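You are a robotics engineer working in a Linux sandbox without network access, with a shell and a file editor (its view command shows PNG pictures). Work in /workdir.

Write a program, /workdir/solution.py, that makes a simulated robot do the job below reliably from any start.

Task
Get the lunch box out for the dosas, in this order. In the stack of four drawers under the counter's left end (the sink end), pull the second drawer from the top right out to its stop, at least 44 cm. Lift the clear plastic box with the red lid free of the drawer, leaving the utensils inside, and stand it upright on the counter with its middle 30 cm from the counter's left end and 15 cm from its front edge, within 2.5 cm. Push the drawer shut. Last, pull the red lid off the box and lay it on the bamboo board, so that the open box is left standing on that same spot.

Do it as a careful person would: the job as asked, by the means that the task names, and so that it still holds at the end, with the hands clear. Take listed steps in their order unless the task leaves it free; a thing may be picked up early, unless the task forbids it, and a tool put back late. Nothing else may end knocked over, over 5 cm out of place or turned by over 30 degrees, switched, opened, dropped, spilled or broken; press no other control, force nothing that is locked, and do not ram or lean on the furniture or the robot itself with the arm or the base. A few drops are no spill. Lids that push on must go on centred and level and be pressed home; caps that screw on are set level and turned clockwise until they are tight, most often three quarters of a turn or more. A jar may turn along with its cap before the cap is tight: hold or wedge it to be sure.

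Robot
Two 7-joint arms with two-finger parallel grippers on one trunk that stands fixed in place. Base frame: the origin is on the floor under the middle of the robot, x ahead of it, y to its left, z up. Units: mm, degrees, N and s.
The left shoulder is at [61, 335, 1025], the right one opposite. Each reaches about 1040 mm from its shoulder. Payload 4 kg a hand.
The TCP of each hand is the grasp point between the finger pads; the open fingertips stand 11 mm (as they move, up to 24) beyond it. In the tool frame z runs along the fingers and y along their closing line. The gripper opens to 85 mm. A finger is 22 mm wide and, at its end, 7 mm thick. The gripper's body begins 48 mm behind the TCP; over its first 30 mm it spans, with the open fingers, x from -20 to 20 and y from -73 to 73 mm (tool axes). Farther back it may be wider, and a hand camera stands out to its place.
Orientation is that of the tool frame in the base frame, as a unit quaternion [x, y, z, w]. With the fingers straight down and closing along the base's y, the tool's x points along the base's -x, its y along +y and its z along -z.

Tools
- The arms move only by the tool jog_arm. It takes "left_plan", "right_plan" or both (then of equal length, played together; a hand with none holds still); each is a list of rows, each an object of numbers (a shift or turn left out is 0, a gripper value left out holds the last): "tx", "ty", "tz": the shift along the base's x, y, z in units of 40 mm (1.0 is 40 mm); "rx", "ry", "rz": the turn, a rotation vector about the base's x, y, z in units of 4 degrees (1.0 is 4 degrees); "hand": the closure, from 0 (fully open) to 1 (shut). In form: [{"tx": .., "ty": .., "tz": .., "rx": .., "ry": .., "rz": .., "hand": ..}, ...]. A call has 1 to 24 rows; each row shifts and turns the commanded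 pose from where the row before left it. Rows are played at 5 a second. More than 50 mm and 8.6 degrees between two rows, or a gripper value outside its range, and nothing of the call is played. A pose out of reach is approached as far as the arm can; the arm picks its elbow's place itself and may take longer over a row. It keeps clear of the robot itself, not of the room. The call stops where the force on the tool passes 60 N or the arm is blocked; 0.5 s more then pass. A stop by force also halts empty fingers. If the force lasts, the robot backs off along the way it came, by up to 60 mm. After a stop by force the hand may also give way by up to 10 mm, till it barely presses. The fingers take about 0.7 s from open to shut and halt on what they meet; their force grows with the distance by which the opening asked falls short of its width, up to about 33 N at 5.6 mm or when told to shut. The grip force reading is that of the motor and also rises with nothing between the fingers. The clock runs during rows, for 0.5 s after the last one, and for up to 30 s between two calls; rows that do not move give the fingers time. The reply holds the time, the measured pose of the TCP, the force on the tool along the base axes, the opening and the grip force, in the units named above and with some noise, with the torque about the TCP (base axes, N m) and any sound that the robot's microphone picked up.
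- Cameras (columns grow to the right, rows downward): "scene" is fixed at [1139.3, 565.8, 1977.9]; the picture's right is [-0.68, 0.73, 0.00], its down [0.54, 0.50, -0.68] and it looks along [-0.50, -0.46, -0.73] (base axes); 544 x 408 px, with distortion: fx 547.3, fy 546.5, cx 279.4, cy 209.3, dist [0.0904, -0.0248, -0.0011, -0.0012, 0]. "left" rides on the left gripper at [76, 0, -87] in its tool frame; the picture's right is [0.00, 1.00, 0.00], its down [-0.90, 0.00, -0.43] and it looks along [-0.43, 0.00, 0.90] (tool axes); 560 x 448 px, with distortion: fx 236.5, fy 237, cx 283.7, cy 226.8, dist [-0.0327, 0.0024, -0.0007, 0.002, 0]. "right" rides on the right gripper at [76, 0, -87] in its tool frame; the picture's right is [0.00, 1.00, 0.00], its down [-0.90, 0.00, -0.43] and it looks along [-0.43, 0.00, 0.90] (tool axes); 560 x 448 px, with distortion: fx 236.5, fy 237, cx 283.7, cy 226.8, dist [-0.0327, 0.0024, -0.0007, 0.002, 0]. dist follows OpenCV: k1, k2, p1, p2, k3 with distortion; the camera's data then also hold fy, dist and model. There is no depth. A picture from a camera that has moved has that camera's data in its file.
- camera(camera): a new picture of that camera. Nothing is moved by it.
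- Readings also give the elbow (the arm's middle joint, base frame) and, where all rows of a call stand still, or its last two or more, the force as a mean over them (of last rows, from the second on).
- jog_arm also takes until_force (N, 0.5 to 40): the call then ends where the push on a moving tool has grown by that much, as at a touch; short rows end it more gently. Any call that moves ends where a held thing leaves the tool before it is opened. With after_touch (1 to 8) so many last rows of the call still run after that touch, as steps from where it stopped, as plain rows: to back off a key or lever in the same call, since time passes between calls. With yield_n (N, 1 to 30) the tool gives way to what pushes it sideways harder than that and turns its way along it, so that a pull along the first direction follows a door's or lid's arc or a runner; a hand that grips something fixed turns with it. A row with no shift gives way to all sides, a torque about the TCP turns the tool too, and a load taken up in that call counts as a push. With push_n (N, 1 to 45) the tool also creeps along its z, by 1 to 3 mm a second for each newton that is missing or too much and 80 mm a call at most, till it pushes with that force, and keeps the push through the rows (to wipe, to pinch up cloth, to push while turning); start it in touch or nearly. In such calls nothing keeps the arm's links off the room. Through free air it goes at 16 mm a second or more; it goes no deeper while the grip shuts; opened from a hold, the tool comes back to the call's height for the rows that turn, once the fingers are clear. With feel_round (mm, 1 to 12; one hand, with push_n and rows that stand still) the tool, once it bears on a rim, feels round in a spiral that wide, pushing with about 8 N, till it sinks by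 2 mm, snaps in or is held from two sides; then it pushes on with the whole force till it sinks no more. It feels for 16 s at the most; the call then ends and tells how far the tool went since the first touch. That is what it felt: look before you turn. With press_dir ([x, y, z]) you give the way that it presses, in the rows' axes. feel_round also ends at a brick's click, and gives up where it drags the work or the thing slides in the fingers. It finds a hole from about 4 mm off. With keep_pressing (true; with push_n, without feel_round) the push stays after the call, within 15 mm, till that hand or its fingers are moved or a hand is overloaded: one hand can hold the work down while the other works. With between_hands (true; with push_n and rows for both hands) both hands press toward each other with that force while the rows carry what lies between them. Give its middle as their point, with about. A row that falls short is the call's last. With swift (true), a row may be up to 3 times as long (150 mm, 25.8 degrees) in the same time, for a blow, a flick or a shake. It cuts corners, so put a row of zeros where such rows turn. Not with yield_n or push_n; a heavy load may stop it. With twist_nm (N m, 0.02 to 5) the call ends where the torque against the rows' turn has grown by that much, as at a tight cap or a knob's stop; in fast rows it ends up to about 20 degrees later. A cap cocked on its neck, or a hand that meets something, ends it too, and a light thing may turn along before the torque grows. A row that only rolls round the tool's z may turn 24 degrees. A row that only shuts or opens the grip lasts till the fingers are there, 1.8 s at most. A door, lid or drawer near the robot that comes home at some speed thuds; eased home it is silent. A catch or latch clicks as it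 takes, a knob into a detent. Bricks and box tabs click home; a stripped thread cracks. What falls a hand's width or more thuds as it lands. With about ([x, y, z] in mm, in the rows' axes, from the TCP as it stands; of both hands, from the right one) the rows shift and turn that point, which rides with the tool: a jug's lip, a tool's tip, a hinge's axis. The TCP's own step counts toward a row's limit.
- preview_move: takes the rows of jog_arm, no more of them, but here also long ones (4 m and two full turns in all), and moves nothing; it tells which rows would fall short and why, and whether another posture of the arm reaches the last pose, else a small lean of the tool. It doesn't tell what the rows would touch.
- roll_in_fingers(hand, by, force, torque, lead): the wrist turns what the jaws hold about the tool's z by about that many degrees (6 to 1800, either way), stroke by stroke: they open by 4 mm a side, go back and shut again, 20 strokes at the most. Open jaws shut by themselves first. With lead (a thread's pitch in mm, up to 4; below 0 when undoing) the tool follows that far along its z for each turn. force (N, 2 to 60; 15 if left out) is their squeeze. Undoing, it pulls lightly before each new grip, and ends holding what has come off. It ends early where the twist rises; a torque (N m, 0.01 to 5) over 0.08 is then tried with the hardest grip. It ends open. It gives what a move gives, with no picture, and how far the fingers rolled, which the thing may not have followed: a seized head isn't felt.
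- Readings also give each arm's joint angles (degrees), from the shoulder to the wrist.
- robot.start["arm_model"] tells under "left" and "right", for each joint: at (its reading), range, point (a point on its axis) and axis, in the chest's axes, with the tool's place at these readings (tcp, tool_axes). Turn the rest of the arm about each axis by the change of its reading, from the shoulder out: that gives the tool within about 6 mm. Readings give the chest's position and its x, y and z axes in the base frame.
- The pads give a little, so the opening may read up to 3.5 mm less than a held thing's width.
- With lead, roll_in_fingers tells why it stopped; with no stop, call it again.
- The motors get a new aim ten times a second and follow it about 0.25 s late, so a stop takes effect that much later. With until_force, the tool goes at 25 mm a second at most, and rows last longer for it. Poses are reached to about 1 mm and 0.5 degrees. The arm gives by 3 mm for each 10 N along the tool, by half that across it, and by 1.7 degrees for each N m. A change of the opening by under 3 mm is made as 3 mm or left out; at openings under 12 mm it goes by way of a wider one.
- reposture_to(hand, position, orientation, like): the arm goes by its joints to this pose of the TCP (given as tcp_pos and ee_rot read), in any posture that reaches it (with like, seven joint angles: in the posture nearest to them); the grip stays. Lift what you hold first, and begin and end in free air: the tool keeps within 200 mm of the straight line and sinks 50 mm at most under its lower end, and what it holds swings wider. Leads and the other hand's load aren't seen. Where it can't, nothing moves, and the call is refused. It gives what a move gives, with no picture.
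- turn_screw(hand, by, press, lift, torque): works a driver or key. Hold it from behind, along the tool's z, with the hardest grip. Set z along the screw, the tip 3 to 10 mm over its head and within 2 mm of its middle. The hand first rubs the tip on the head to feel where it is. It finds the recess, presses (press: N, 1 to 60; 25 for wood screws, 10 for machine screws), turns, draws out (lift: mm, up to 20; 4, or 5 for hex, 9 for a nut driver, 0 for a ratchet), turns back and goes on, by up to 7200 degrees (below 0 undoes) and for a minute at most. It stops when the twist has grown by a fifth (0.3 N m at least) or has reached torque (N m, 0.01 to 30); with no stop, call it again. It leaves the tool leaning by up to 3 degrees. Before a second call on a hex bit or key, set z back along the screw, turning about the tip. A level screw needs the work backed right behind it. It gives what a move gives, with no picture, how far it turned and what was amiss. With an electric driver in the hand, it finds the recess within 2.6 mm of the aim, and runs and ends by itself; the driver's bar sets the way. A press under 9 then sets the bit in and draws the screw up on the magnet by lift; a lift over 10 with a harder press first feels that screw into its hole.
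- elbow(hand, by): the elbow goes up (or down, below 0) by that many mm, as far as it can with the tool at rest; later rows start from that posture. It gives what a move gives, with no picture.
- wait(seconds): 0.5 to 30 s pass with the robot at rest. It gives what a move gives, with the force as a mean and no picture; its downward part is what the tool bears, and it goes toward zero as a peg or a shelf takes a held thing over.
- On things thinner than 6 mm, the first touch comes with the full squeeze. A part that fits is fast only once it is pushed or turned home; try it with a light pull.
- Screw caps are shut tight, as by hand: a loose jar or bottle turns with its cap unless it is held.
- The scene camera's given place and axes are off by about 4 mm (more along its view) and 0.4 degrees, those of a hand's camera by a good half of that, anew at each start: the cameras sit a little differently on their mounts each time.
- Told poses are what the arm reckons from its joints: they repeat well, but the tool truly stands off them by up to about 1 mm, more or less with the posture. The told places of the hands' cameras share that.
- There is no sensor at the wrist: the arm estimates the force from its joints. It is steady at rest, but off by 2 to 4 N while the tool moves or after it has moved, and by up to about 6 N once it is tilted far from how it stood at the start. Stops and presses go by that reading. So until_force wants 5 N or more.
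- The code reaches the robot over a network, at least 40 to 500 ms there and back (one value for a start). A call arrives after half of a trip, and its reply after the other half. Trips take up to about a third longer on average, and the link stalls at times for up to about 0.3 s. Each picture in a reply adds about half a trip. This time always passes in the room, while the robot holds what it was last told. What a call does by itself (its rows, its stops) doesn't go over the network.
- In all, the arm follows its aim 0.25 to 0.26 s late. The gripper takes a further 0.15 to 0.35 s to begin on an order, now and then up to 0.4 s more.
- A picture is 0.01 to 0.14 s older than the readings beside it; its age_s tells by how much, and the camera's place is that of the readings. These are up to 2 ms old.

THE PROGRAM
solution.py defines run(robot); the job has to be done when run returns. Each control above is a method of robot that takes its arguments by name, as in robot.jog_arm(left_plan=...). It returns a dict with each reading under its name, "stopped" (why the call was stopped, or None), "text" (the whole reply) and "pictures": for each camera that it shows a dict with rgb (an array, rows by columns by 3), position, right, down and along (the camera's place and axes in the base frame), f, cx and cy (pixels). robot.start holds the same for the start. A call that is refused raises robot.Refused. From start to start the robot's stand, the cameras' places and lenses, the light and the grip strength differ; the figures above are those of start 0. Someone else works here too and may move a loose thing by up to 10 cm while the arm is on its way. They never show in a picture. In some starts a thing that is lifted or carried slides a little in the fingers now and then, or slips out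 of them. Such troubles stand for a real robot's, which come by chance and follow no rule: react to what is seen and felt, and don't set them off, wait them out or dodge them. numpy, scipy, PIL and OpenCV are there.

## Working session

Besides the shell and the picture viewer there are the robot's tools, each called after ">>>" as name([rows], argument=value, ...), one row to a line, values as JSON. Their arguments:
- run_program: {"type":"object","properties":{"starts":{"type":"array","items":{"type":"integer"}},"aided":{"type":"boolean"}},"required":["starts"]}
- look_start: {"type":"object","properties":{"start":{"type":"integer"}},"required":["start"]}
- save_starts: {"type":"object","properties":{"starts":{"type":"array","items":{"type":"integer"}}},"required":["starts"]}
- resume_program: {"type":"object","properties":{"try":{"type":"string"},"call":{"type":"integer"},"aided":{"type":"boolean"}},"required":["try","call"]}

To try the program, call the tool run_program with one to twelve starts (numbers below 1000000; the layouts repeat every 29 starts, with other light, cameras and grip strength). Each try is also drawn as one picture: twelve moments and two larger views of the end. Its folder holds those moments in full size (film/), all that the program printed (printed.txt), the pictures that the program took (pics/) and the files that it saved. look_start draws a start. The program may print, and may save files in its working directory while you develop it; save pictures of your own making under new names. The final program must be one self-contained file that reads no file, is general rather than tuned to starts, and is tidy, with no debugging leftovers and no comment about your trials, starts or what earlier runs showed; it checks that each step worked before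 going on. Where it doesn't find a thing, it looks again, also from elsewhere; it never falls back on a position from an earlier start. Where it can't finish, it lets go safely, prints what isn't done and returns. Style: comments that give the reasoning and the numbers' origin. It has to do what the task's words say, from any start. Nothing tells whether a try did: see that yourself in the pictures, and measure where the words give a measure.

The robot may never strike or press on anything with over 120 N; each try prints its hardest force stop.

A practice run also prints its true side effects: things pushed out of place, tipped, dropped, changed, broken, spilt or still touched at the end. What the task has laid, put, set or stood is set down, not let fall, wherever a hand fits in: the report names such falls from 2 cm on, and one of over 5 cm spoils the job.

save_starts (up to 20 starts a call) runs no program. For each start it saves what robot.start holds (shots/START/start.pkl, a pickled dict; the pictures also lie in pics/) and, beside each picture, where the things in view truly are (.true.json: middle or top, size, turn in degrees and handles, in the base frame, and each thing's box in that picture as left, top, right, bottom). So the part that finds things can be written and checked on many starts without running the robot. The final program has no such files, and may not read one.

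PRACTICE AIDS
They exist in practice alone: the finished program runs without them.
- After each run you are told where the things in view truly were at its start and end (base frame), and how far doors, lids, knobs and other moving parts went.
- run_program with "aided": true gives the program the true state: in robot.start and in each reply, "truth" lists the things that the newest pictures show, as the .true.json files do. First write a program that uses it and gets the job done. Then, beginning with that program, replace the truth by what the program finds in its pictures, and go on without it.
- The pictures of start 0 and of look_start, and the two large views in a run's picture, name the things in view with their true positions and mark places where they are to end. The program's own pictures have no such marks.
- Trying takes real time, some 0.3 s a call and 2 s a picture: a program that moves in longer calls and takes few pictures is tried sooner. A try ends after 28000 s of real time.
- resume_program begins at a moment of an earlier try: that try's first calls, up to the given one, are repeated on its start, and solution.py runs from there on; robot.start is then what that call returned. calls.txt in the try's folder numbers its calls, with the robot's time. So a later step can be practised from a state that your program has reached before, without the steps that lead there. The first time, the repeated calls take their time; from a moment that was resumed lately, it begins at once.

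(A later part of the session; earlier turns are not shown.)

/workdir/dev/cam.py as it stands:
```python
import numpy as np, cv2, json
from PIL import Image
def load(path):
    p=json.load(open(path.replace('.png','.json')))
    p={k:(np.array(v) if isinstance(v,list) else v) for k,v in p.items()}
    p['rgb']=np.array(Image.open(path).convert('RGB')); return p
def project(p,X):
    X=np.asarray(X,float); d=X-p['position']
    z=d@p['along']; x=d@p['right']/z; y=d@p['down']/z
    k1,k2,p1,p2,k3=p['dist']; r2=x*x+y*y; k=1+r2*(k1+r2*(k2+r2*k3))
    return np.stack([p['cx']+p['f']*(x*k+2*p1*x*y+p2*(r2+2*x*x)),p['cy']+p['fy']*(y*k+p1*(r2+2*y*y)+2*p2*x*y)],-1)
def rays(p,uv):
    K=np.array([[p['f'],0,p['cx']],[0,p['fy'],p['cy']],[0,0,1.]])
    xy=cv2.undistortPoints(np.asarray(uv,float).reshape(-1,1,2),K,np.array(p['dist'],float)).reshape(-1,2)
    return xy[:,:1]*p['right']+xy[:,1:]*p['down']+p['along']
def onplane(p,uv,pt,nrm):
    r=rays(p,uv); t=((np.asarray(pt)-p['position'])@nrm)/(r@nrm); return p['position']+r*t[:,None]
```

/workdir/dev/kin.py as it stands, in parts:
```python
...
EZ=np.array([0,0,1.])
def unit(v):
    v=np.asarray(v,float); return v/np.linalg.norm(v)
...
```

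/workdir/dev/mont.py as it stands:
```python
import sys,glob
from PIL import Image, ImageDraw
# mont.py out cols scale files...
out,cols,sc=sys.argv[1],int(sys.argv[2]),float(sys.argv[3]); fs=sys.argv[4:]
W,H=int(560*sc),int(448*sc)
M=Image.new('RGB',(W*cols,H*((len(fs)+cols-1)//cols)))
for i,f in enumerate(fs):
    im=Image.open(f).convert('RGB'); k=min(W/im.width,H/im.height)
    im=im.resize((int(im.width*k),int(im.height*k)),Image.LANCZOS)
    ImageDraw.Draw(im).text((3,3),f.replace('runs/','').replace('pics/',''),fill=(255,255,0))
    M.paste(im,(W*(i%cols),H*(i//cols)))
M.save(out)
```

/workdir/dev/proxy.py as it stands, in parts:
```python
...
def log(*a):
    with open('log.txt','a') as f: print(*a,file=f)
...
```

>>> resume_program(try="018_start39", call=78, aided=true)

```text
start 39: the program ran to its end; ended at 170 s after 29 calls; force stops 0; side effects: tiffin box is still touched; tiffin box/cap is still touched; picture: runs/022_start39/film.png
truly, at the start (base frame, mm): second left drawer unit drawer middle [896.0, -111.0, 636.0], slid to 0.0 (shut 0.0, open 475.0); counter front strip top [303.0, -567.0, 900.0], turned -134.0 degrees
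truly, at the end (base frame, mm): second left drawer unit drawer middle [896.0, -111.0, 636.0], slid to -0.0 (shut 0.0, open 475.0); food box middle [812.0, -71.0, 930.0], turned 169.0 degrees; counter front strip top [303.0, -567.0, 900.0], turned -134.0 degrees; lid middle [811.0, -70.0, 974.0], turned 169.0 degrees; top left drawer unit drawer middle [896.0, -111.0, 780.0], slid to 0.0 (shut 0.0, open 475.0); kitchen scale tare button middle [992.0, -99.0, 919.0], slid to -0.0 (shut 0.0, open 2.0); water jug middle [919.0, -271.0, 972.0], turned 66.0 degrees; kitchen scale middle [1092.0, -119.0, 909.0], turned -134.0 degrees; flour tin middle [1049.0, -403.0, 950.0], turned -134.0 degrees
truly, parts that move: second left drawer unit drawer slides from 0 (shut) to 475 (open) mm: 0 at the start, 0 to 0 on the way, -0 at the end; top left drawer unit drawer slides from 0 (shut) to 475 (open) mm: 0 at the start, 0 to 0 on the way, 0 at the end; kitchen scale tare button slides from 0 (shut) to 2 (open) mm: -0 at the start, -0 to -0 on the way, -0 at the end
F 50 [1.4 1.8 1.8] [0.6, 3.4, 4.4, 5.3, 8.0, -1.4] True 12.0
```

```bash
cd /workdir; cut -c1-160 runs/022_start39/log.txt | grep -v "stopped in row"; python3 dev/mont.py /tmp/a.png 3 1.1 $(ls runs/022_start39/pics/*.png | tail -4 | grep -v right)
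```

```text
1 t134  L [760.8, -60.1, 922.3] F [-0.7, 0.5, -0.9] w 77.5 q [53, 55, 24, 87, -45, -24, 12] 
1 t134  R [778.7, -107.6, 990.8] F [1.5, 1.6, 2.2] w 12.0 q [16, 54, -20, 38, 31, 72, -41] 
2 camera right look:79>lid_truth:98 [('food box', [810.0, -70.0, 930.0], 169.0, 0, None), ('lid', [810.0, -70.0, 959.0], 169.0, 0, None)]
3 t136 open_to:73 R [779.0, -106.7, 989.5] F [-1.1, 1.9, 1.6] w 33.5 q [16, 54, -20, 38, 32, 72, -41] 
4 t137  R [778.8, -107.0, 1001.5] F [0.6, 1.9, 0.6] w 33.5 q [16, 54, -20, 36, 31, 74, -40] 
5 t138 feel:71 R [768.3, -106.1, 1001.9] F [0.1, 1.7, 1.6] w 33.5 q [16, 51, -20, 42, 31, 71, -43] {'until_force': 5.0}
back 35 False [ 0.4 -0.5 13. ]
6 t141 feel:71 R [768.0, -105.7, 989.3] F [-0.1, 1.3, 2.7] w 33.5 q [16, 51, -19, 45, 32, 68, -45] {'until_force': 5.0}
   touch [ 0.1 -0.1  0.4]
7 t142  R [767.7, -105.7, 999.8] F [0.6, 1.4, -1.3] w 33.5 q [17, 51, -19, 42, 32, 70, -44] 
8 t143 feel:71 R [764.0, -104.9, 1001.3] F [2.3, 3.3, 2.5] w 33.5 q [17, 50, -19, 44, 32, 69, -45] {'until_force': 5.0}
back 40 False [ 1.  -0.2 12.4]
9 t145 feel:71 R [762.7, -104.8, 989.3] F [1.5, 1.4, 3.5] w 33.5 q [16, 50, -19, 46, 31, 68, -45] {'until_force': 5.0}
   touch [-0.3 -0.1  0.4]
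10 t146  R [762.4, -104.6, 999.6] F [1.6, 1.6, 1.4] w 33.5 q [16, 50, -19, 44, 31, 69, -44] 
11 t147 feel:71 R [759.0, -103.3, 1001.9] F [1.4, 1.1, 2.2] w 33.5 q [17, 50, -19, 44, 31, 70, -44] {'until_force': 5.0}
back 45 False [ 0.9  0.4 13. ]
12 t150 feel:71 R [758.6, -103.8, 989.4] F [1.6, 1.0, 2.2] w 33.5 q [17, 49, -19, 48, 31, 67, -46] {'until_force': 5.0}
   touch [ 0.5 -0.1  0.5]
13 t151  R [757.5, -102.7, 999.6] F [0.8, 1.8, 1.4] w 33.5 q [17, 49, -19, 46, 31, 68, -45] 
14 t152 feel:71 R [753.2, -103.9, 1002.1] F [1.1, 1.0, 1.6] w 33.5 q [17, 49, -19, 47, 31, 69, -45] {'until_force': 5.0}
back 50 False [ 0.  -1.1 13.2]
15 t154 feel:71 R [753.4, -103.2, 989.4] F [0.2, 1.4, 2.6] w 33.5 q [17, 49, -18, 48, 31, 67, -46] {'until_force': 5.0}
   touch [ 0.2 -0.4  0.5]
16 camera scene  [('food box', [810.0, -70.0, 930.0], 169.0, 0, None), ('lid', [810.0, -70.0, 959.0], 169.0, 0, None)]
17 camera left look:79 [('food box', [810.0, -70.0, 930.0], 169.0, 0, None), ('lid', [810.0, -70.0, 959.0], 169.0, 0, None)]
18 t156  R [753.3, -102.8, 990.0] F [0.5, 1.5, 1.7] w 33.5 q [17, 49, -18, 48, 31, 67, -46] 
19 t157 open_to:73 R [753.4, -103.0, 990.4] F [0.3, 1.1, 2.0] w 12.0 q [17, 49, -18, 48, 31, 67, -46] 
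20 t159  L [760.8, -60.2, 922.3] F [-1.6, -0.1, -2.1] w 77.5 q [53, 55, 24, 87, -44, -25, 12] 
20 t159  R [753.4, -102.9, 990.4] F [1.4, 1.8, 1.8] w 12.0 q [17, 49, -18, 48, 31, 67, -46] 
21 t161  L [761.9, -60.4, 922.1] F [-8.5, 3.2, 19.9] w 77.5 q [53, 55, 24, 88, -43, -27, 11] {'push_n': 20}
22 t162  R [754.0, -103.0, 990.7] F [4.8, 0.8, -0.6] w 12.0 q [17, 49, -18, 48, 31, 67, -46] 
23 t164  R [754.2, -103.1, 990.7] F [6.5, 1.6, -3.4] w 12.0 q [17, 49, -18, 48, 31, 67, -46] 
24 t165  R [754.3, -103.1, 990.8] F [6.1, 1.5, -4.4] w 12.0 q [17, 49, -18, 47, 31, 68, -46] 
25 t167  R [754.3, -103.0, 991.1] F [5.4, 0.8, -5.3] w 12.0 q [17, 50, -18, 47, 31, 68, -46] 
26 t168  R [754.4, -103.2, 991.5] F [7.2, 1.8, -8.0] w 12.0 q [17, 50, -18, 47, 31, 68, -46] 
27 t170  R [753.8, -102.9, 1002.6] F [2.1, 2.2, 1.4] w 12.0 q [17, 49, -18, 46, 31, 69, -45] 
      ! ['heard: pop']
28 camera right look:79 [('food box', [812.0, -71.0, 930.0], 169.0, 0, None), ('lid', [811.0, -70.0, 974.0], 169.0, 3, None)]
29 camera left look:79 [('food box', [812.0, -71.0, 930.0], 169.0, 0, None), ('lid', [811.0, -70.0, 974.0], 169.0, 3, None)]
```

View /tmp/a.png

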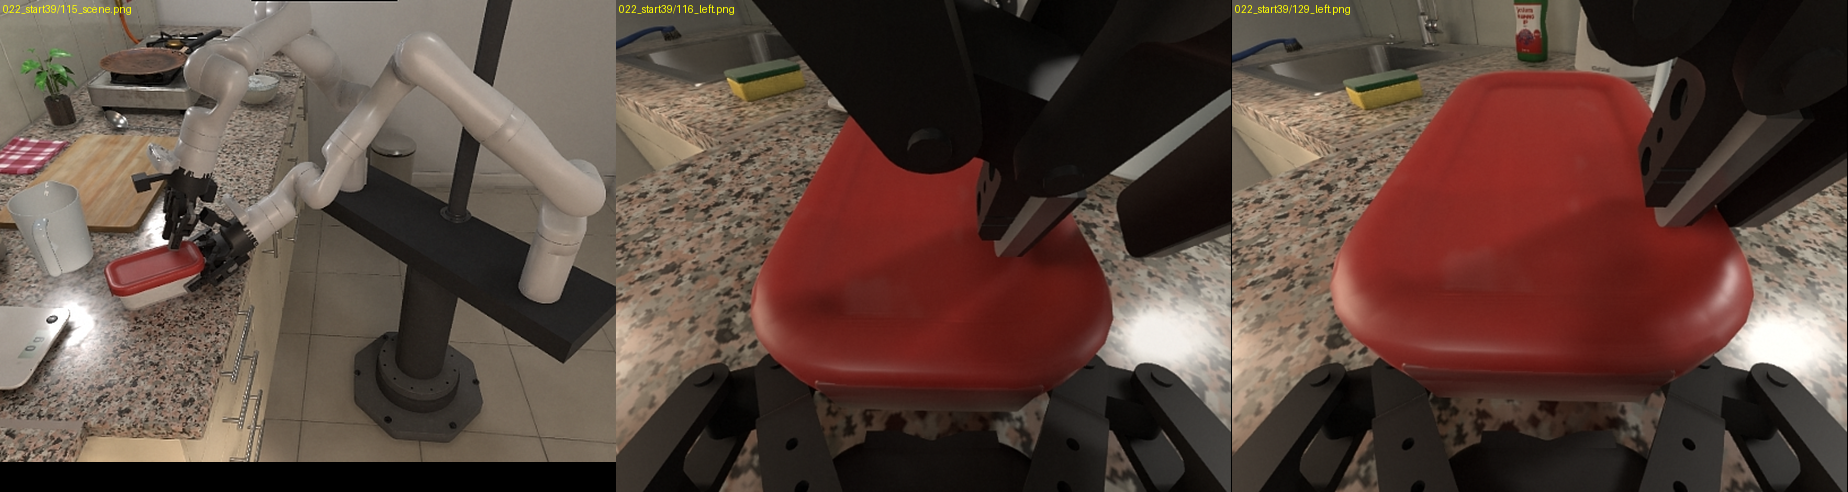

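```bash
cd /workdir
cat > dev/data.py <<'E'
import glob,pickle,re,os,sys,json,numpy as np
sys.path.insert(0,'/workdir/dev')
from cam import load
from kin import unit,EZ
NAMES='s1 s2 s3 b1 b2 b3 d1 d2 dh dp dl dc ga gr g1 board c3 c2 c1 g2 gh gp ls lh la ra lr k1 k2 k3 fr fl'.split()
def run(d):
    pics=sorted(p for p in glob.glob(d+'/pics/*.png') if '/000_' not in p)
    calls=[int(l.split()[0]) for l in open(d+'/log.txt') if re.match(r'\d+ camera',l)]
    out={}; T={}
    for nm,p,c in zip(NAMES,pics,calls):
        f=d+'/truth_%03d.pkl'%c
        if os.path.exists(f): T=pickle.load(open(f,'rb'))
        out[nm]=(p,T)
    t=out['b1'][1]['second left drawer unit drawer'] if 'b1' in out else None
    if t is None: return None
    H=np.array(t['handles'][0]); n=H-np.array(t['centre']); n[2]=0; n=unit(n); u=np.cross(EZ,n); O=H-270*u-3*n; O[2]=900
    out['frame']=(O,u,n); out['name']=d.split('/')[-1]
    return out
RUNS=[r for r in map(run,sorted(glob.glob('/workdir/runs/018_*'))+['/workdir/runs/013_start19']) if r]
E
python3 - <<'E'
import sys; sys.path.insert(0,'dev')
from data import *
import subprocess
subprocess.run(['python3','dev/mont.py','/tmp/a.png','6','0.58']+[r[k][0] for k in('s1','s3') for r in RUNS])
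subprocess.run(['python3','dev/mont.py','/tmp/b.png','6','0.58']+[r[k][0] for k in('b1','b2') for r in RUNS])
E
```

```text
(no output)
```

View /tmp/a.png

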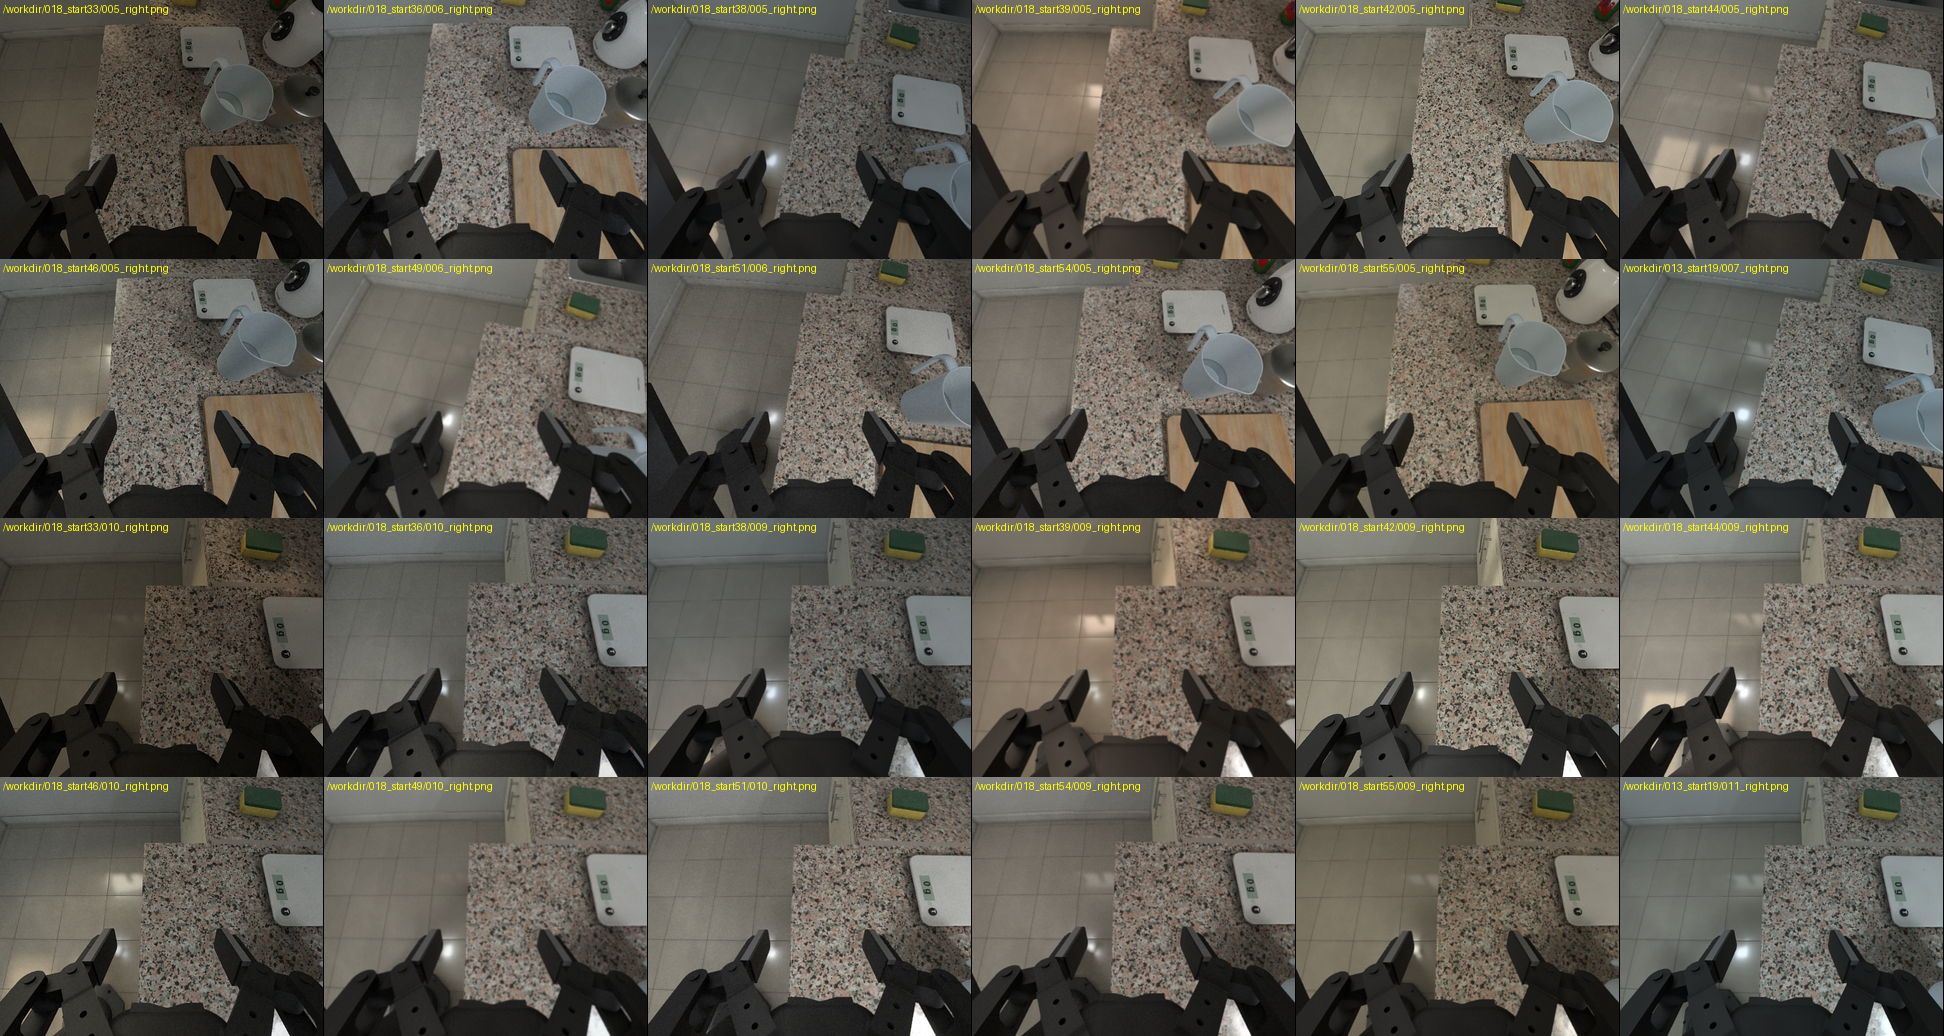

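View /tmp/b.png

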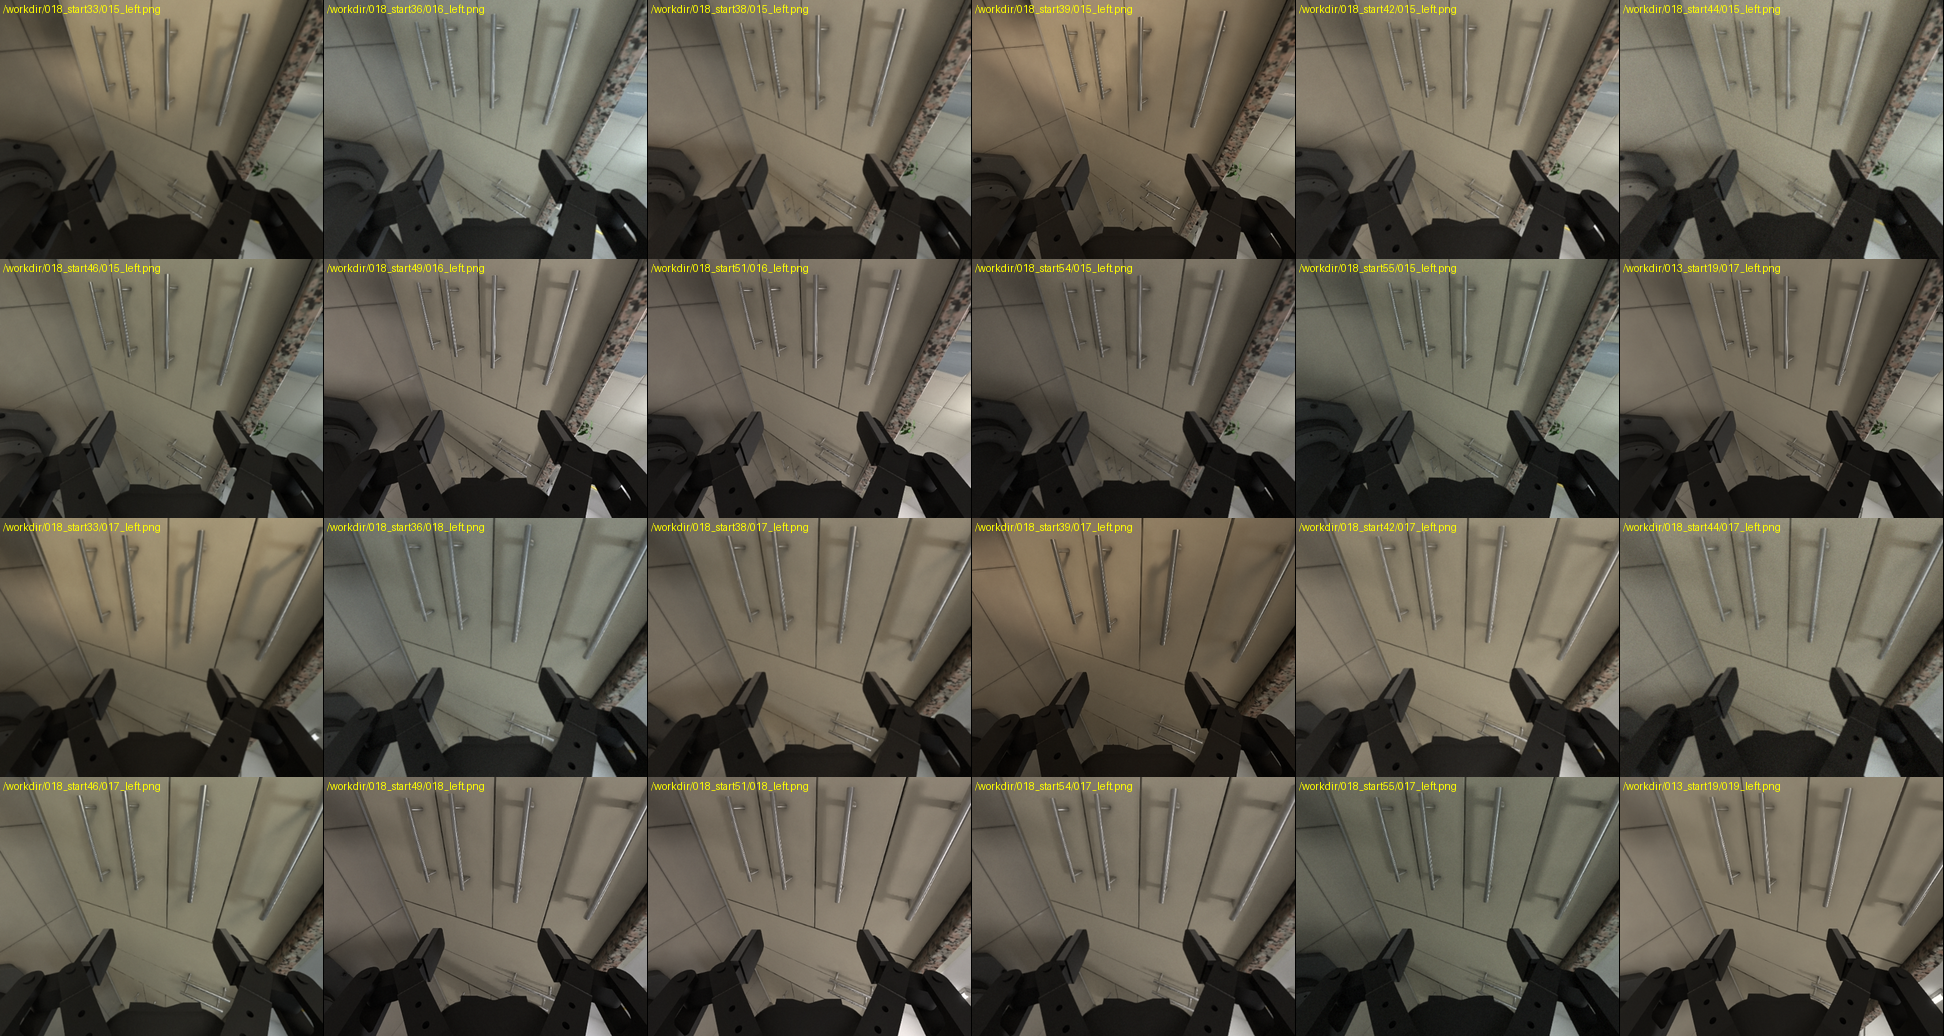

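```bash
cd /workdir; ls; ls dev runs
```

```text
dev
pics
runs
shots
solution.py
start0
dev:
base1.py
cam.py
data.py
e1.py
e2.py
e3.py
e4.py
kin.py
lib0.py
m1.py
mont.py
proxy.py
show.sh

runs:
002_start1
004_start2
005_start0
005_start1
005_start17
005_start19
005_start20
005_start22
005_start26
005_start27
005_start3
005_start4
005_start5
005_start9
006_start19
007_start19
008_start19
009_start19
010_start19
011_start19
012_start19
012_start27
012_start4
013_start19
013_start4
014_start0
014_start1
014_start19
014_start2
014_start3
014_start4
015_start4
016_start4
017_start4
018_start33
018_start36
018_start38
018_start39
018_start40
018_start42
018_start44
018_start46
018_start49
018_start51
018_start54
018_start55
019_start4
020_start4
021_start39
022_start39
```

```bash
cd /workdir; cat dev/m1.py; cat dev/proxy.py; cat dev/data.py dev/cam.py dev/mont.py
```

```text
import numpy as np
from scipy.spatial.transform import Rotation

UP = np.array([0.0, 0.0, 1.0])
SHOULDER = {"left": np.array([61.0, 335.0, 1025.0]), "right": np.array([61.0, -335.0, 1025.0])}
WRIST_BACK = 310.0
EASY_REACH = 700.0

class Trouble(Exception):
    pass

def unit(v):
    return np.asarray(v, float) / np.linalg.norm(v)

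def level(v):
    return unit([v[0], v[1], 0.0])

def turned(v, degrees):
    return Rotation.from_euler("z", degrees, degrees=True).apply(v)

def tool_frame(z, x):
    z = unit(z)
    x = unit(x - np.dot(x, z) * z)
    return np.column_stack([x, np.cross(z, x), z])

def leaning(heading, degrees):
    a = np.radians(degrees)
    return tool_frame(heading * np.sin(a) - UP * np.cos(a), UP)

class Rig:
    def __init__(self, robot):
        self.robot = robot
        self.state = robot.start
        self.left, self.right = Arm(self, "left"), Arm(self, "right")
    def command(self, name, **options):
        self.state = getattr(self.robot, name)(**options)
        return self.state

class Arm:
    def __init__(self, rig, side):
        self.rig, self.side = rig, side
    @property
    def place(self):
        return np.array(self.rig.state[self.side + "_tcp_pos"], float)
    @property
    def axes(self):
        return Rotation.from_quat(self.rig.state[self.side + "_ee_rot"]).as_matrix()
    @property
    def width(self):
        return self.rig.state[self.side + "_gripper_width"]
    @property
    def force(self):
        return np.array(self.rig.state[self.side + "_ft_force"], float)
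    def play(self, rows, **options):
        for first in range(0, len(rows), 24):
            reply = self.rig.command("jog_arm", **{self.side + "_plan": rows[first:first + 24]}, **options)
            if reply["stopped"]:
                break
        return reply
    def rows(self, place, axes=None, step=40.0):
        shift = place - self.place
        turn = np.zeros(3) if axes is None else Rotation.from_matrix(axes @ self.axes.T).as_rotvec(degrees=True)
        count = max(1, int(np.ceil(max(np.linalg.norm(shift) / step, np.linalg.norm(turn) / min(8.0, step / 4 + 1)))))
        values = np.concatenate([shift / 40, turn / 4]) / count
        return [dict(zip(("tx", "ty", "tz", "rx", "ry", "rz"), map(float, values)))] * count
    def move(self, place, axes=None, step=40.0):
        reply = self.play(self.rows(place, axes, step))
        if reply["stopped"] or np.linalg.norm(self.place - place) > 8:
            log('SHORT',self.side,(self.place-place).round(1))
    def feel(self, place, axes=None, step=3.0, force=5.0):
        return bool(self.play(self.rows(place, axes, step), until_force=force)["stopped"])
    def open_to(self, width):
        self.play([{"hand": 1 - width / 85.0}])
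        return self.width
    def swing(self, place, axes, posture):
        self.rig.command("reposture_to", hand=self.side, position=place.tolist(),
                         orientation=Rotation.from_matrix(axes).as_quat().tolist(), like=posture)
    def look(self):
        return self.rig.robot.camera(camera=self.side)["pictures"][self.side]

def drawer_axes(u, n, tilt, yaw):
    t, y = np.radians(tilt), np.radians(yaw)
    return tool_frame((-n * np.cos(t) - UP * np.sin(t)) * np.cos(y) + u * np.sin(y), -u)

def pinch_pose(centre, d, lean, back=0.0):
    axes = leaning(d, lean)
    corner = centre + 43 * np.cross(d, UP) - back * d
    return corner - 23.5 * axes[:, 2] + 11 * axes[:, 0], axes

def least_lean(*spots):
    for lean in range(22, 45):
        poses = [pinch_pose(c, d, lean, b) for c, d, b in spots]
        if all(np.linalg.norm(p - WRIST_BACK * R[:, 2] - SHOULDER["right"]) < EASY_REACH + 10 for p, R in poses):
            break
    return lean

def lid_truth(arm, toward):
    arm.look()
    t = DEV.truth['lid']; d = turned([1, 0, 0], t['yaw'])
    return np.array(t['centre']) + 4 * UP, d * np.sign(d @ toward)

def pinch(right, c, d, lean, back=0.0):
    p, R = pinch_pose(c, d, lean, back)
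    right.move(p + 60 * UP, R)
    c, d = lid_truth(right, d)
    p, R = pinch_pose(c, d, lean, back)
    right.move(p + 14 * UP, R)
    right.feel(p - 10 * UP, R, step=2)
    touch = right.place
    log('touch error', (touch - p).round(1))
    right.move(touch + 1.6 * UP)
    right.open_to(0)
    right.look()
    return c + (touch - p)[2] * UP, d

def run(robot):
    rig = Rig(robot); left, right = rig.left, rig.right
    T = DEV.truth['second left drawer unit drawer']
    H = np.array(T['handles'][0]); n = level(H - np.array(T['centre'])); u = np.cross(UP, n)
    O = H - 270 * u - 3 * n; O[2] = 0
    P = lambda a, b, z: O + a * u + b * n + z * UP
    X = np.array([1.0, 0, 0])
    left.move(np.array([420.0, 480, 1150]))
    right.move(np.r_[right.place[:2], 1200.0])
    right.swing(np.array([650.0, -200, 1170]), leaning(turned(X, 50), 40), [-20, 30, -45, 70, 10, 55, 20])
    right.look()
    right.move(P(400, -70, 1110), leaning(-u, 40)); right.look()
    right.move(P(260, -50, 1080)); right.look()
    right.move(P(450, 100, 1130))
    # drawers
    left.swing(P(300, 280, 900), drawer_axes(u, n, 35, 10), [-45, 65, -55, 130, 10, -20, -23])
    left.move(P(290, 230, 800)); left.look()
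    left.move(P(290, 200, 680), drawer_axes(u, n, 25, 10)); left.look()
    R = drawer_axes(u, n, 40, 28); z = R[:, 2]; z0 = unit(z - u * (z @ u))
    left.open_to(34)
    left.move(H - 90 * z, R); left.look()
    left.move(H - 40 * z, R)
    left.feel(H - 7 * z0, R, step=5, force=6)
    left.open_to(0)
    shut = left.place
    left.play(left.rows(shut + 410 * n, step=20), yield_n=8)
    left.feel(left.place + 100 * n, step=5, force=14)
    log('travel', (left.place - shut) @ n)
    left.move(left.place - 1.5 * n)
    # box
    right.open_to(34)
    right.move(P(420, 260, 1050), leaning(-u, 35))
    right.move(P(400, 260, 940)); c, d = lid_truth(right, -u)
    right.move(c - 110 * d + 130 * UP, leaning(d, 30)); c, d = lid_truth(right, -u)
    G = P(300, -150, 963); gd = turned(level(G - SHOULDER['right']), -30)
    lean = least_lean((c + 120 * UP, d, 0), (G + 30 * UP, gd, 0)); log('lean', lean)
    c, d = pinch(right, c, d, lean)
    p = right.place
    right.move(p + 40 * UP, step=8); right.look()
    right.move(p + 130 * UP, step=20)
    right.move(*pinch_pose(P(300, 170, 1000), d, lean), step=25); right.look()
    p, R = pinch_pose(G, gd, lean)
    right.move(p + 30 * UP, R, step=25); right.look()
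    right.feel(p - 10 * UP, R)
    log('set error', (right.place - p).round(1))
    right.open_to(34)
    right.move(right.place + 45 * UP - 20 * gd); right.look()
    right.move(G - 110 * gd + 130 * UP, leaning(gd, 30)); c, d = lid_truth(right, gd)
    log('goal error', (c - G).round(1))
    # board
    B = P(714, -430, 918)
    right.move(P(560, -100, 1180), leaning(-n, 40)); right.look()
    # shut
    left.play(left.rows(shut + 30 * n, step=20), yield_n=8)
    left.feel(left.place - 45 * n, step=3, force=12)
    log('shut error', (left.place - shut) @ n)
    left.open_to(34)
    left.move(left.place - 90 * z); left.look()
    left.move(P(290, 200, 680), drawer_axes(u, n, 25, 10)); left.look()
    left.move(P(290, 230, 800), drawer_axes(u, n, 35, 10)); left.look()
    log('drawer', DEV.truth['second left drawer unit drawer']['now'])
    left.move(P(200, 300, 1050))
    left.open_to(85)
    RL = leaning(d, 68)
    left.swing(c - 260 * d + 110 * UP, RL, [75, 30, 32, 113, -65, -31, 30])
    right.move(G - 110 * gd + 130 * UP, leaning(gd, 30)); c, d = lid_truth(right, gd)
    lean = least_lean((c + 40 * UP, d, 25)); log('lean', lean)
    c, d = pinch(right, c, d, lean, 25)
    hold = c - 50 * d - 42 * UP; RL = leaning(d, 68)
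    left.move(hold - 100 * d + 25 * UP, RL); left.look()
    left.move(hold - 60 * d + 3 * UP, RL, step=20)
    left.feel(hold - 40 * d, RL, step=5, force=6)
    left.feel(hold, RL, step=5, force=6)
    log('hold error', (left.place - hold).round(1))
    left.open_to(0); left.look()
    left.play([{}] * 8, push_n=20, press_dir=[0, 0, -1], keep_pressing=True)
    z0 = right.place[2]
    for h in (18,24,32,44):
        r = right.play([{'tz': h / 40}])
        if 'pop' in r['text'] or right.width < 5: break
        right.play([{'tz': -h / 80}] * 2)
    print('tug',h,'pop' in r['text'],right.width)
    right.move(np.r_[right.place[:2], z0 + 40], step=8); left.look(); right.look()
    left.play([{}] * 8, push_n=5, press_dir=[0, 0, -1])
    left.open_to(85)
    left.move(left.place - 60 * d + 6 * UP, step=10)
    left.move(left.place - 100 * d + 60 * UP); left.look()
    bd = level(B - SHOULDER['right'])
    right.move(*pinch_pose(P(560, -130, 1000), unit(d + bd), lean, 25), step=25); right.look()
    right.move(*pinch_pose(P(700, -200, 1100), bd, lean, 25), step=25); right.look()
    p, R = pinch_pose(B + 24 * UP, bd, lean, 25)
    right.move(p + 30 * UP, R, step=25); right.look()
    right.feel(p - 10 * UP, R)
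    log('lay error', (right.place - p).round(1))
    right.open_to(34)
    right.move(right.place + 50 * UP)
    right.move(B - 110 * bd + 180 * UP, leaning(bd, 30)); right.look()
    left.move(G - 200 * d + 150 * UP); left.look()


# ---- dev only ----
import pickle as _pk
def log(*a):
    with open('log.txt','a') as f: print(*a,file=f)
class Proxy:
    def __init__(s,r):
        s._r=r; s.start=r.start; s.Refused=r.Refused; s.n=0; s.truth={}; s.seen={}; s.take(r.start)
    def take(s,r):
        s.seen={t['name']:t for t in r.get('truth',[])}; s.truth.update(s.seen)
    def __getattr__(s,name):
        fn=getattr(s._r,name)
        def call(**k):
            import inspect
            who='>'.join(f.function+':'+str(f.lineno) for f in inspect.stack()[1:6] if f.function not in('call','move','jog','play','_call','command','run','<module>','_run') and f.filename.endswith('solution.py'))
            s.n+=1
            try: r=fn(**k)
            except s.Refused as e:
                log(s.n,name,who,'REFUSED',str(e)[:300]); raise
            if name=='camera':
                s.take(r); log(s.n,'camera',k['camera'],who,[(n,t.get('centre',t.get('top')),t.get('yaw'),t.get('tilt'),t.get('now')) for n,t in s.seen.items() if n in('lid','food box') or 'board' in n])
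                if s.seen: _pk.dump(dict(s.truth),open('truth_%03d.pkl'%s.n,'wb'))
            elif name=='preview_move': log(s.n,name,r['text'][:200])
            else:
                hs=[h for h in('left','right') if h+'_plan' in k or k.get('hand')==h] or ['left','right']
                for h in hs:
                    log(s.n,'t%.0f'%r['time'],who,h[0].upper(),r[h+'_tcp_pos'],'F',r[h+'_ft_force'],'w',r[h+'_gripper_width'],'q',[round(x) for x in r[h+'_joint angles']],{a:b for a,b in k.items() if a in('until_force','push_n','yield_n')} or '')
                ex=[l[:170] for l in r['text'].split('\n') if not l.startswith(('left_','right_','chest','time')) and 'joints allow' not in l]
                if ex: log('      !',ex)
            return r
        return call
_run=run
def run(robot):
    global DEV
    DEV=Proxy(robot)
    _run(DEV)
import glob,pickle,re,os,sys,json,numpy as np
sys.path.insert(0,'/workdir/dev')
from cam import load
from kin import unit,EZ
NAMES='s1 s2 s3 b1 b2 b3 d1 d2 dh dp dl dc ga gr g1 board c3 c2 c1 g2 gh gp ls lh la ra lr k1 k2 k3 fr fl'.split()
def run(d):
    pics=sorted(p for p in glob.glob(d+'/pics/*.png') if '/000_' not in p)
    calls=[int(l.split()[0]) for l in open(d+'/log.txt') if re.match(r'\d+ camera',l)]
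    out={}; T={}
    for nm,p,c in zip(NAMES,pics,calls):
        f=d+'/truth_%03d.pkl'%c
        if os.path.exists(f): T=pickle.load(open(f,'rb'))
        out[nm]=(p,T)
    t=out['b1'][1]['second left drawer unit drawer'] if 'b1' in out else None
    if t is None: return None
    H=np.array(t['handles'][0]); n=H-np.array(t['centre']); n[2]=0; n=unit(n); u=np.cross(EZ,n); O=H-270*u-3*n; O[2]=900
    out['frame']=(O,u,n); out['name']=d.split('/')[-1]
    return out
RUNS=[r for r in map(run,sorted(glob.glob('/workdir/runs/018_*'))+['/workdir/runs/013_start19']) if r]
import numpy as np, cv2, json
from PIL import Image
def load(path):
    p=json.load(open(path.replace('.png','.json')))
    p={k:(np.array(v) if isinstance(v,list) else v) for k,v in p.items()}
    p['rgb']=np.array(Image.open(path).convert('RGB')); return p
def project(p,X):
    X=np.asarray(X,float); d=X-p['position']
    z=d@p['along']; x=d@p['right']/z; y=d@p['down']/z
    k1,k2,p1,p2,k3=p['dist']; r2=x*x+y*y; k=1+r2*(k1+r2*(k2+r2*k3))
    return np.stack([p['cx']+p['f']*(x*k+2*p1*x*y+p2*(r2+2*x*x)),p['cy']+p['fy']*(y*k+p1*(r2+2*y*y)+2*p2*x*y)],-1)
def rays(p,uv):
    K=np.array([[p['f'],0,p['cx']],[0,p['fy'],p['cy']],[0,0,1.]])
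    xy=cv2.undistortPoints(np.asarray(uv,float).reshape(-1,1,2),K,np.array(p['dist'],float)).reshape(-1,2)
    return xy[:,:1]*p['right']+xy[:,1:]*p['down']+p['along']
def onplane(p,uv,pt,nrm):
    r=rays(p,uv); t=((np.asarray(pt)-p['position'])@nrm)/(r@nrm); return p['position']+r*t[:,None]
import sys,glob
from PIL import Image, ImageDraw
# mont.py out cols scale files...
out,cols,sc=sys.argv[1],int(sys.argv[2]),float(sys.argv[3]); fs=sys.argv[4:]
W,H=int(560*sc),int(448*sc)
M=Image.new('RGB',(W*cols,H*((len(fs)+cols-1)//cols)))
for i,f in enumerate(fs):
    im=Image.open(f).convert('RGB'); k=min(W/im.width,H/im.height)
    im=im.resize((int(im.width*k),int(im.height*k)),Image.LANCZOS)
    ImageDraw.Draw(im).text((3,3),f.replace('runs/','').replace('pics/',''),fill=(255,255,0))
    M.paste(im,(W*(i%cols),H*(i//cols)))
M.save(out)
```

```bash
cd /workdir; python3 -c "
import sys; sys.path.insert(0,'dev')
from data import *
for r in RUNS: print(r['name'], len(r), r['frame'][0].round(0), r['frame'][2].round(3))
fs=[]
for r in RUNS[:4]: fs+= [r['s1'][0],r['s2'][0],r['s3'][0]]
import os; os.system('python3 dev/mont.py /tmp/a.png 3 0.85 '+' '.join(fs))
"; ls shots | head -50; ls shots/1; cat shots/1/pics/*scene.true.json | head -c 3000
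```

```text
018_start33 34 [813. 350. 900.] [-0.787  0.617  0.   ]
018_start36 34 [820. 337. 900.] [-0.776  0.63   0.   ]
018_start38 34 [902. 100. 900.] [-0.637  0.771  0.   ]
018_start39 34 [908. 252. 900.] [-0.721  0.693  0.   ]
018_start42 34 [878. 272. 900.] [-0.749  0.663  0.   ]
018_start44 34 [930. 133. 900.] [-0.643  0.766  0.   ]
018_start46 34 [866. 333. 900.] [-0.788  0.616  0.   ]
018_start49 21 [869.  72. 900.] [-0.617  0.787  0.   ]
018_start51 34 [943. 184. 900.] [-0.676  0.737  0.   ]
018_start54 34 [826. 307. 900.] [-0.773  0.635  0.   ]
018_start55 34 [818. 355. 900.] [-0.786  0.619  0.   ]
013_start19 34 [950. 147. 900.] [-0.628  0.778  0.   ]
0
1
10
11
12
13
14
15
16
17
18
19
2
20
21
22
23
24
25
26
27
28
29
3
30
31
32
33
34
35
36
37
38
39
4
5
6
7
8
9
pics
start.pkl
{"time_s": 0.0, "things": [{"name": "second left drawer unit drawer", "centre": [813.0, -142.0, 636.0], "handles": [[642.0, 35.0, 653.0]], "moves": "slides", "axis": [-0.69, 0.72, 0.0], "now": 0.0, "shut_open": [0.0, 475.0], "box": [109, 228, 230, 373]}]}
```

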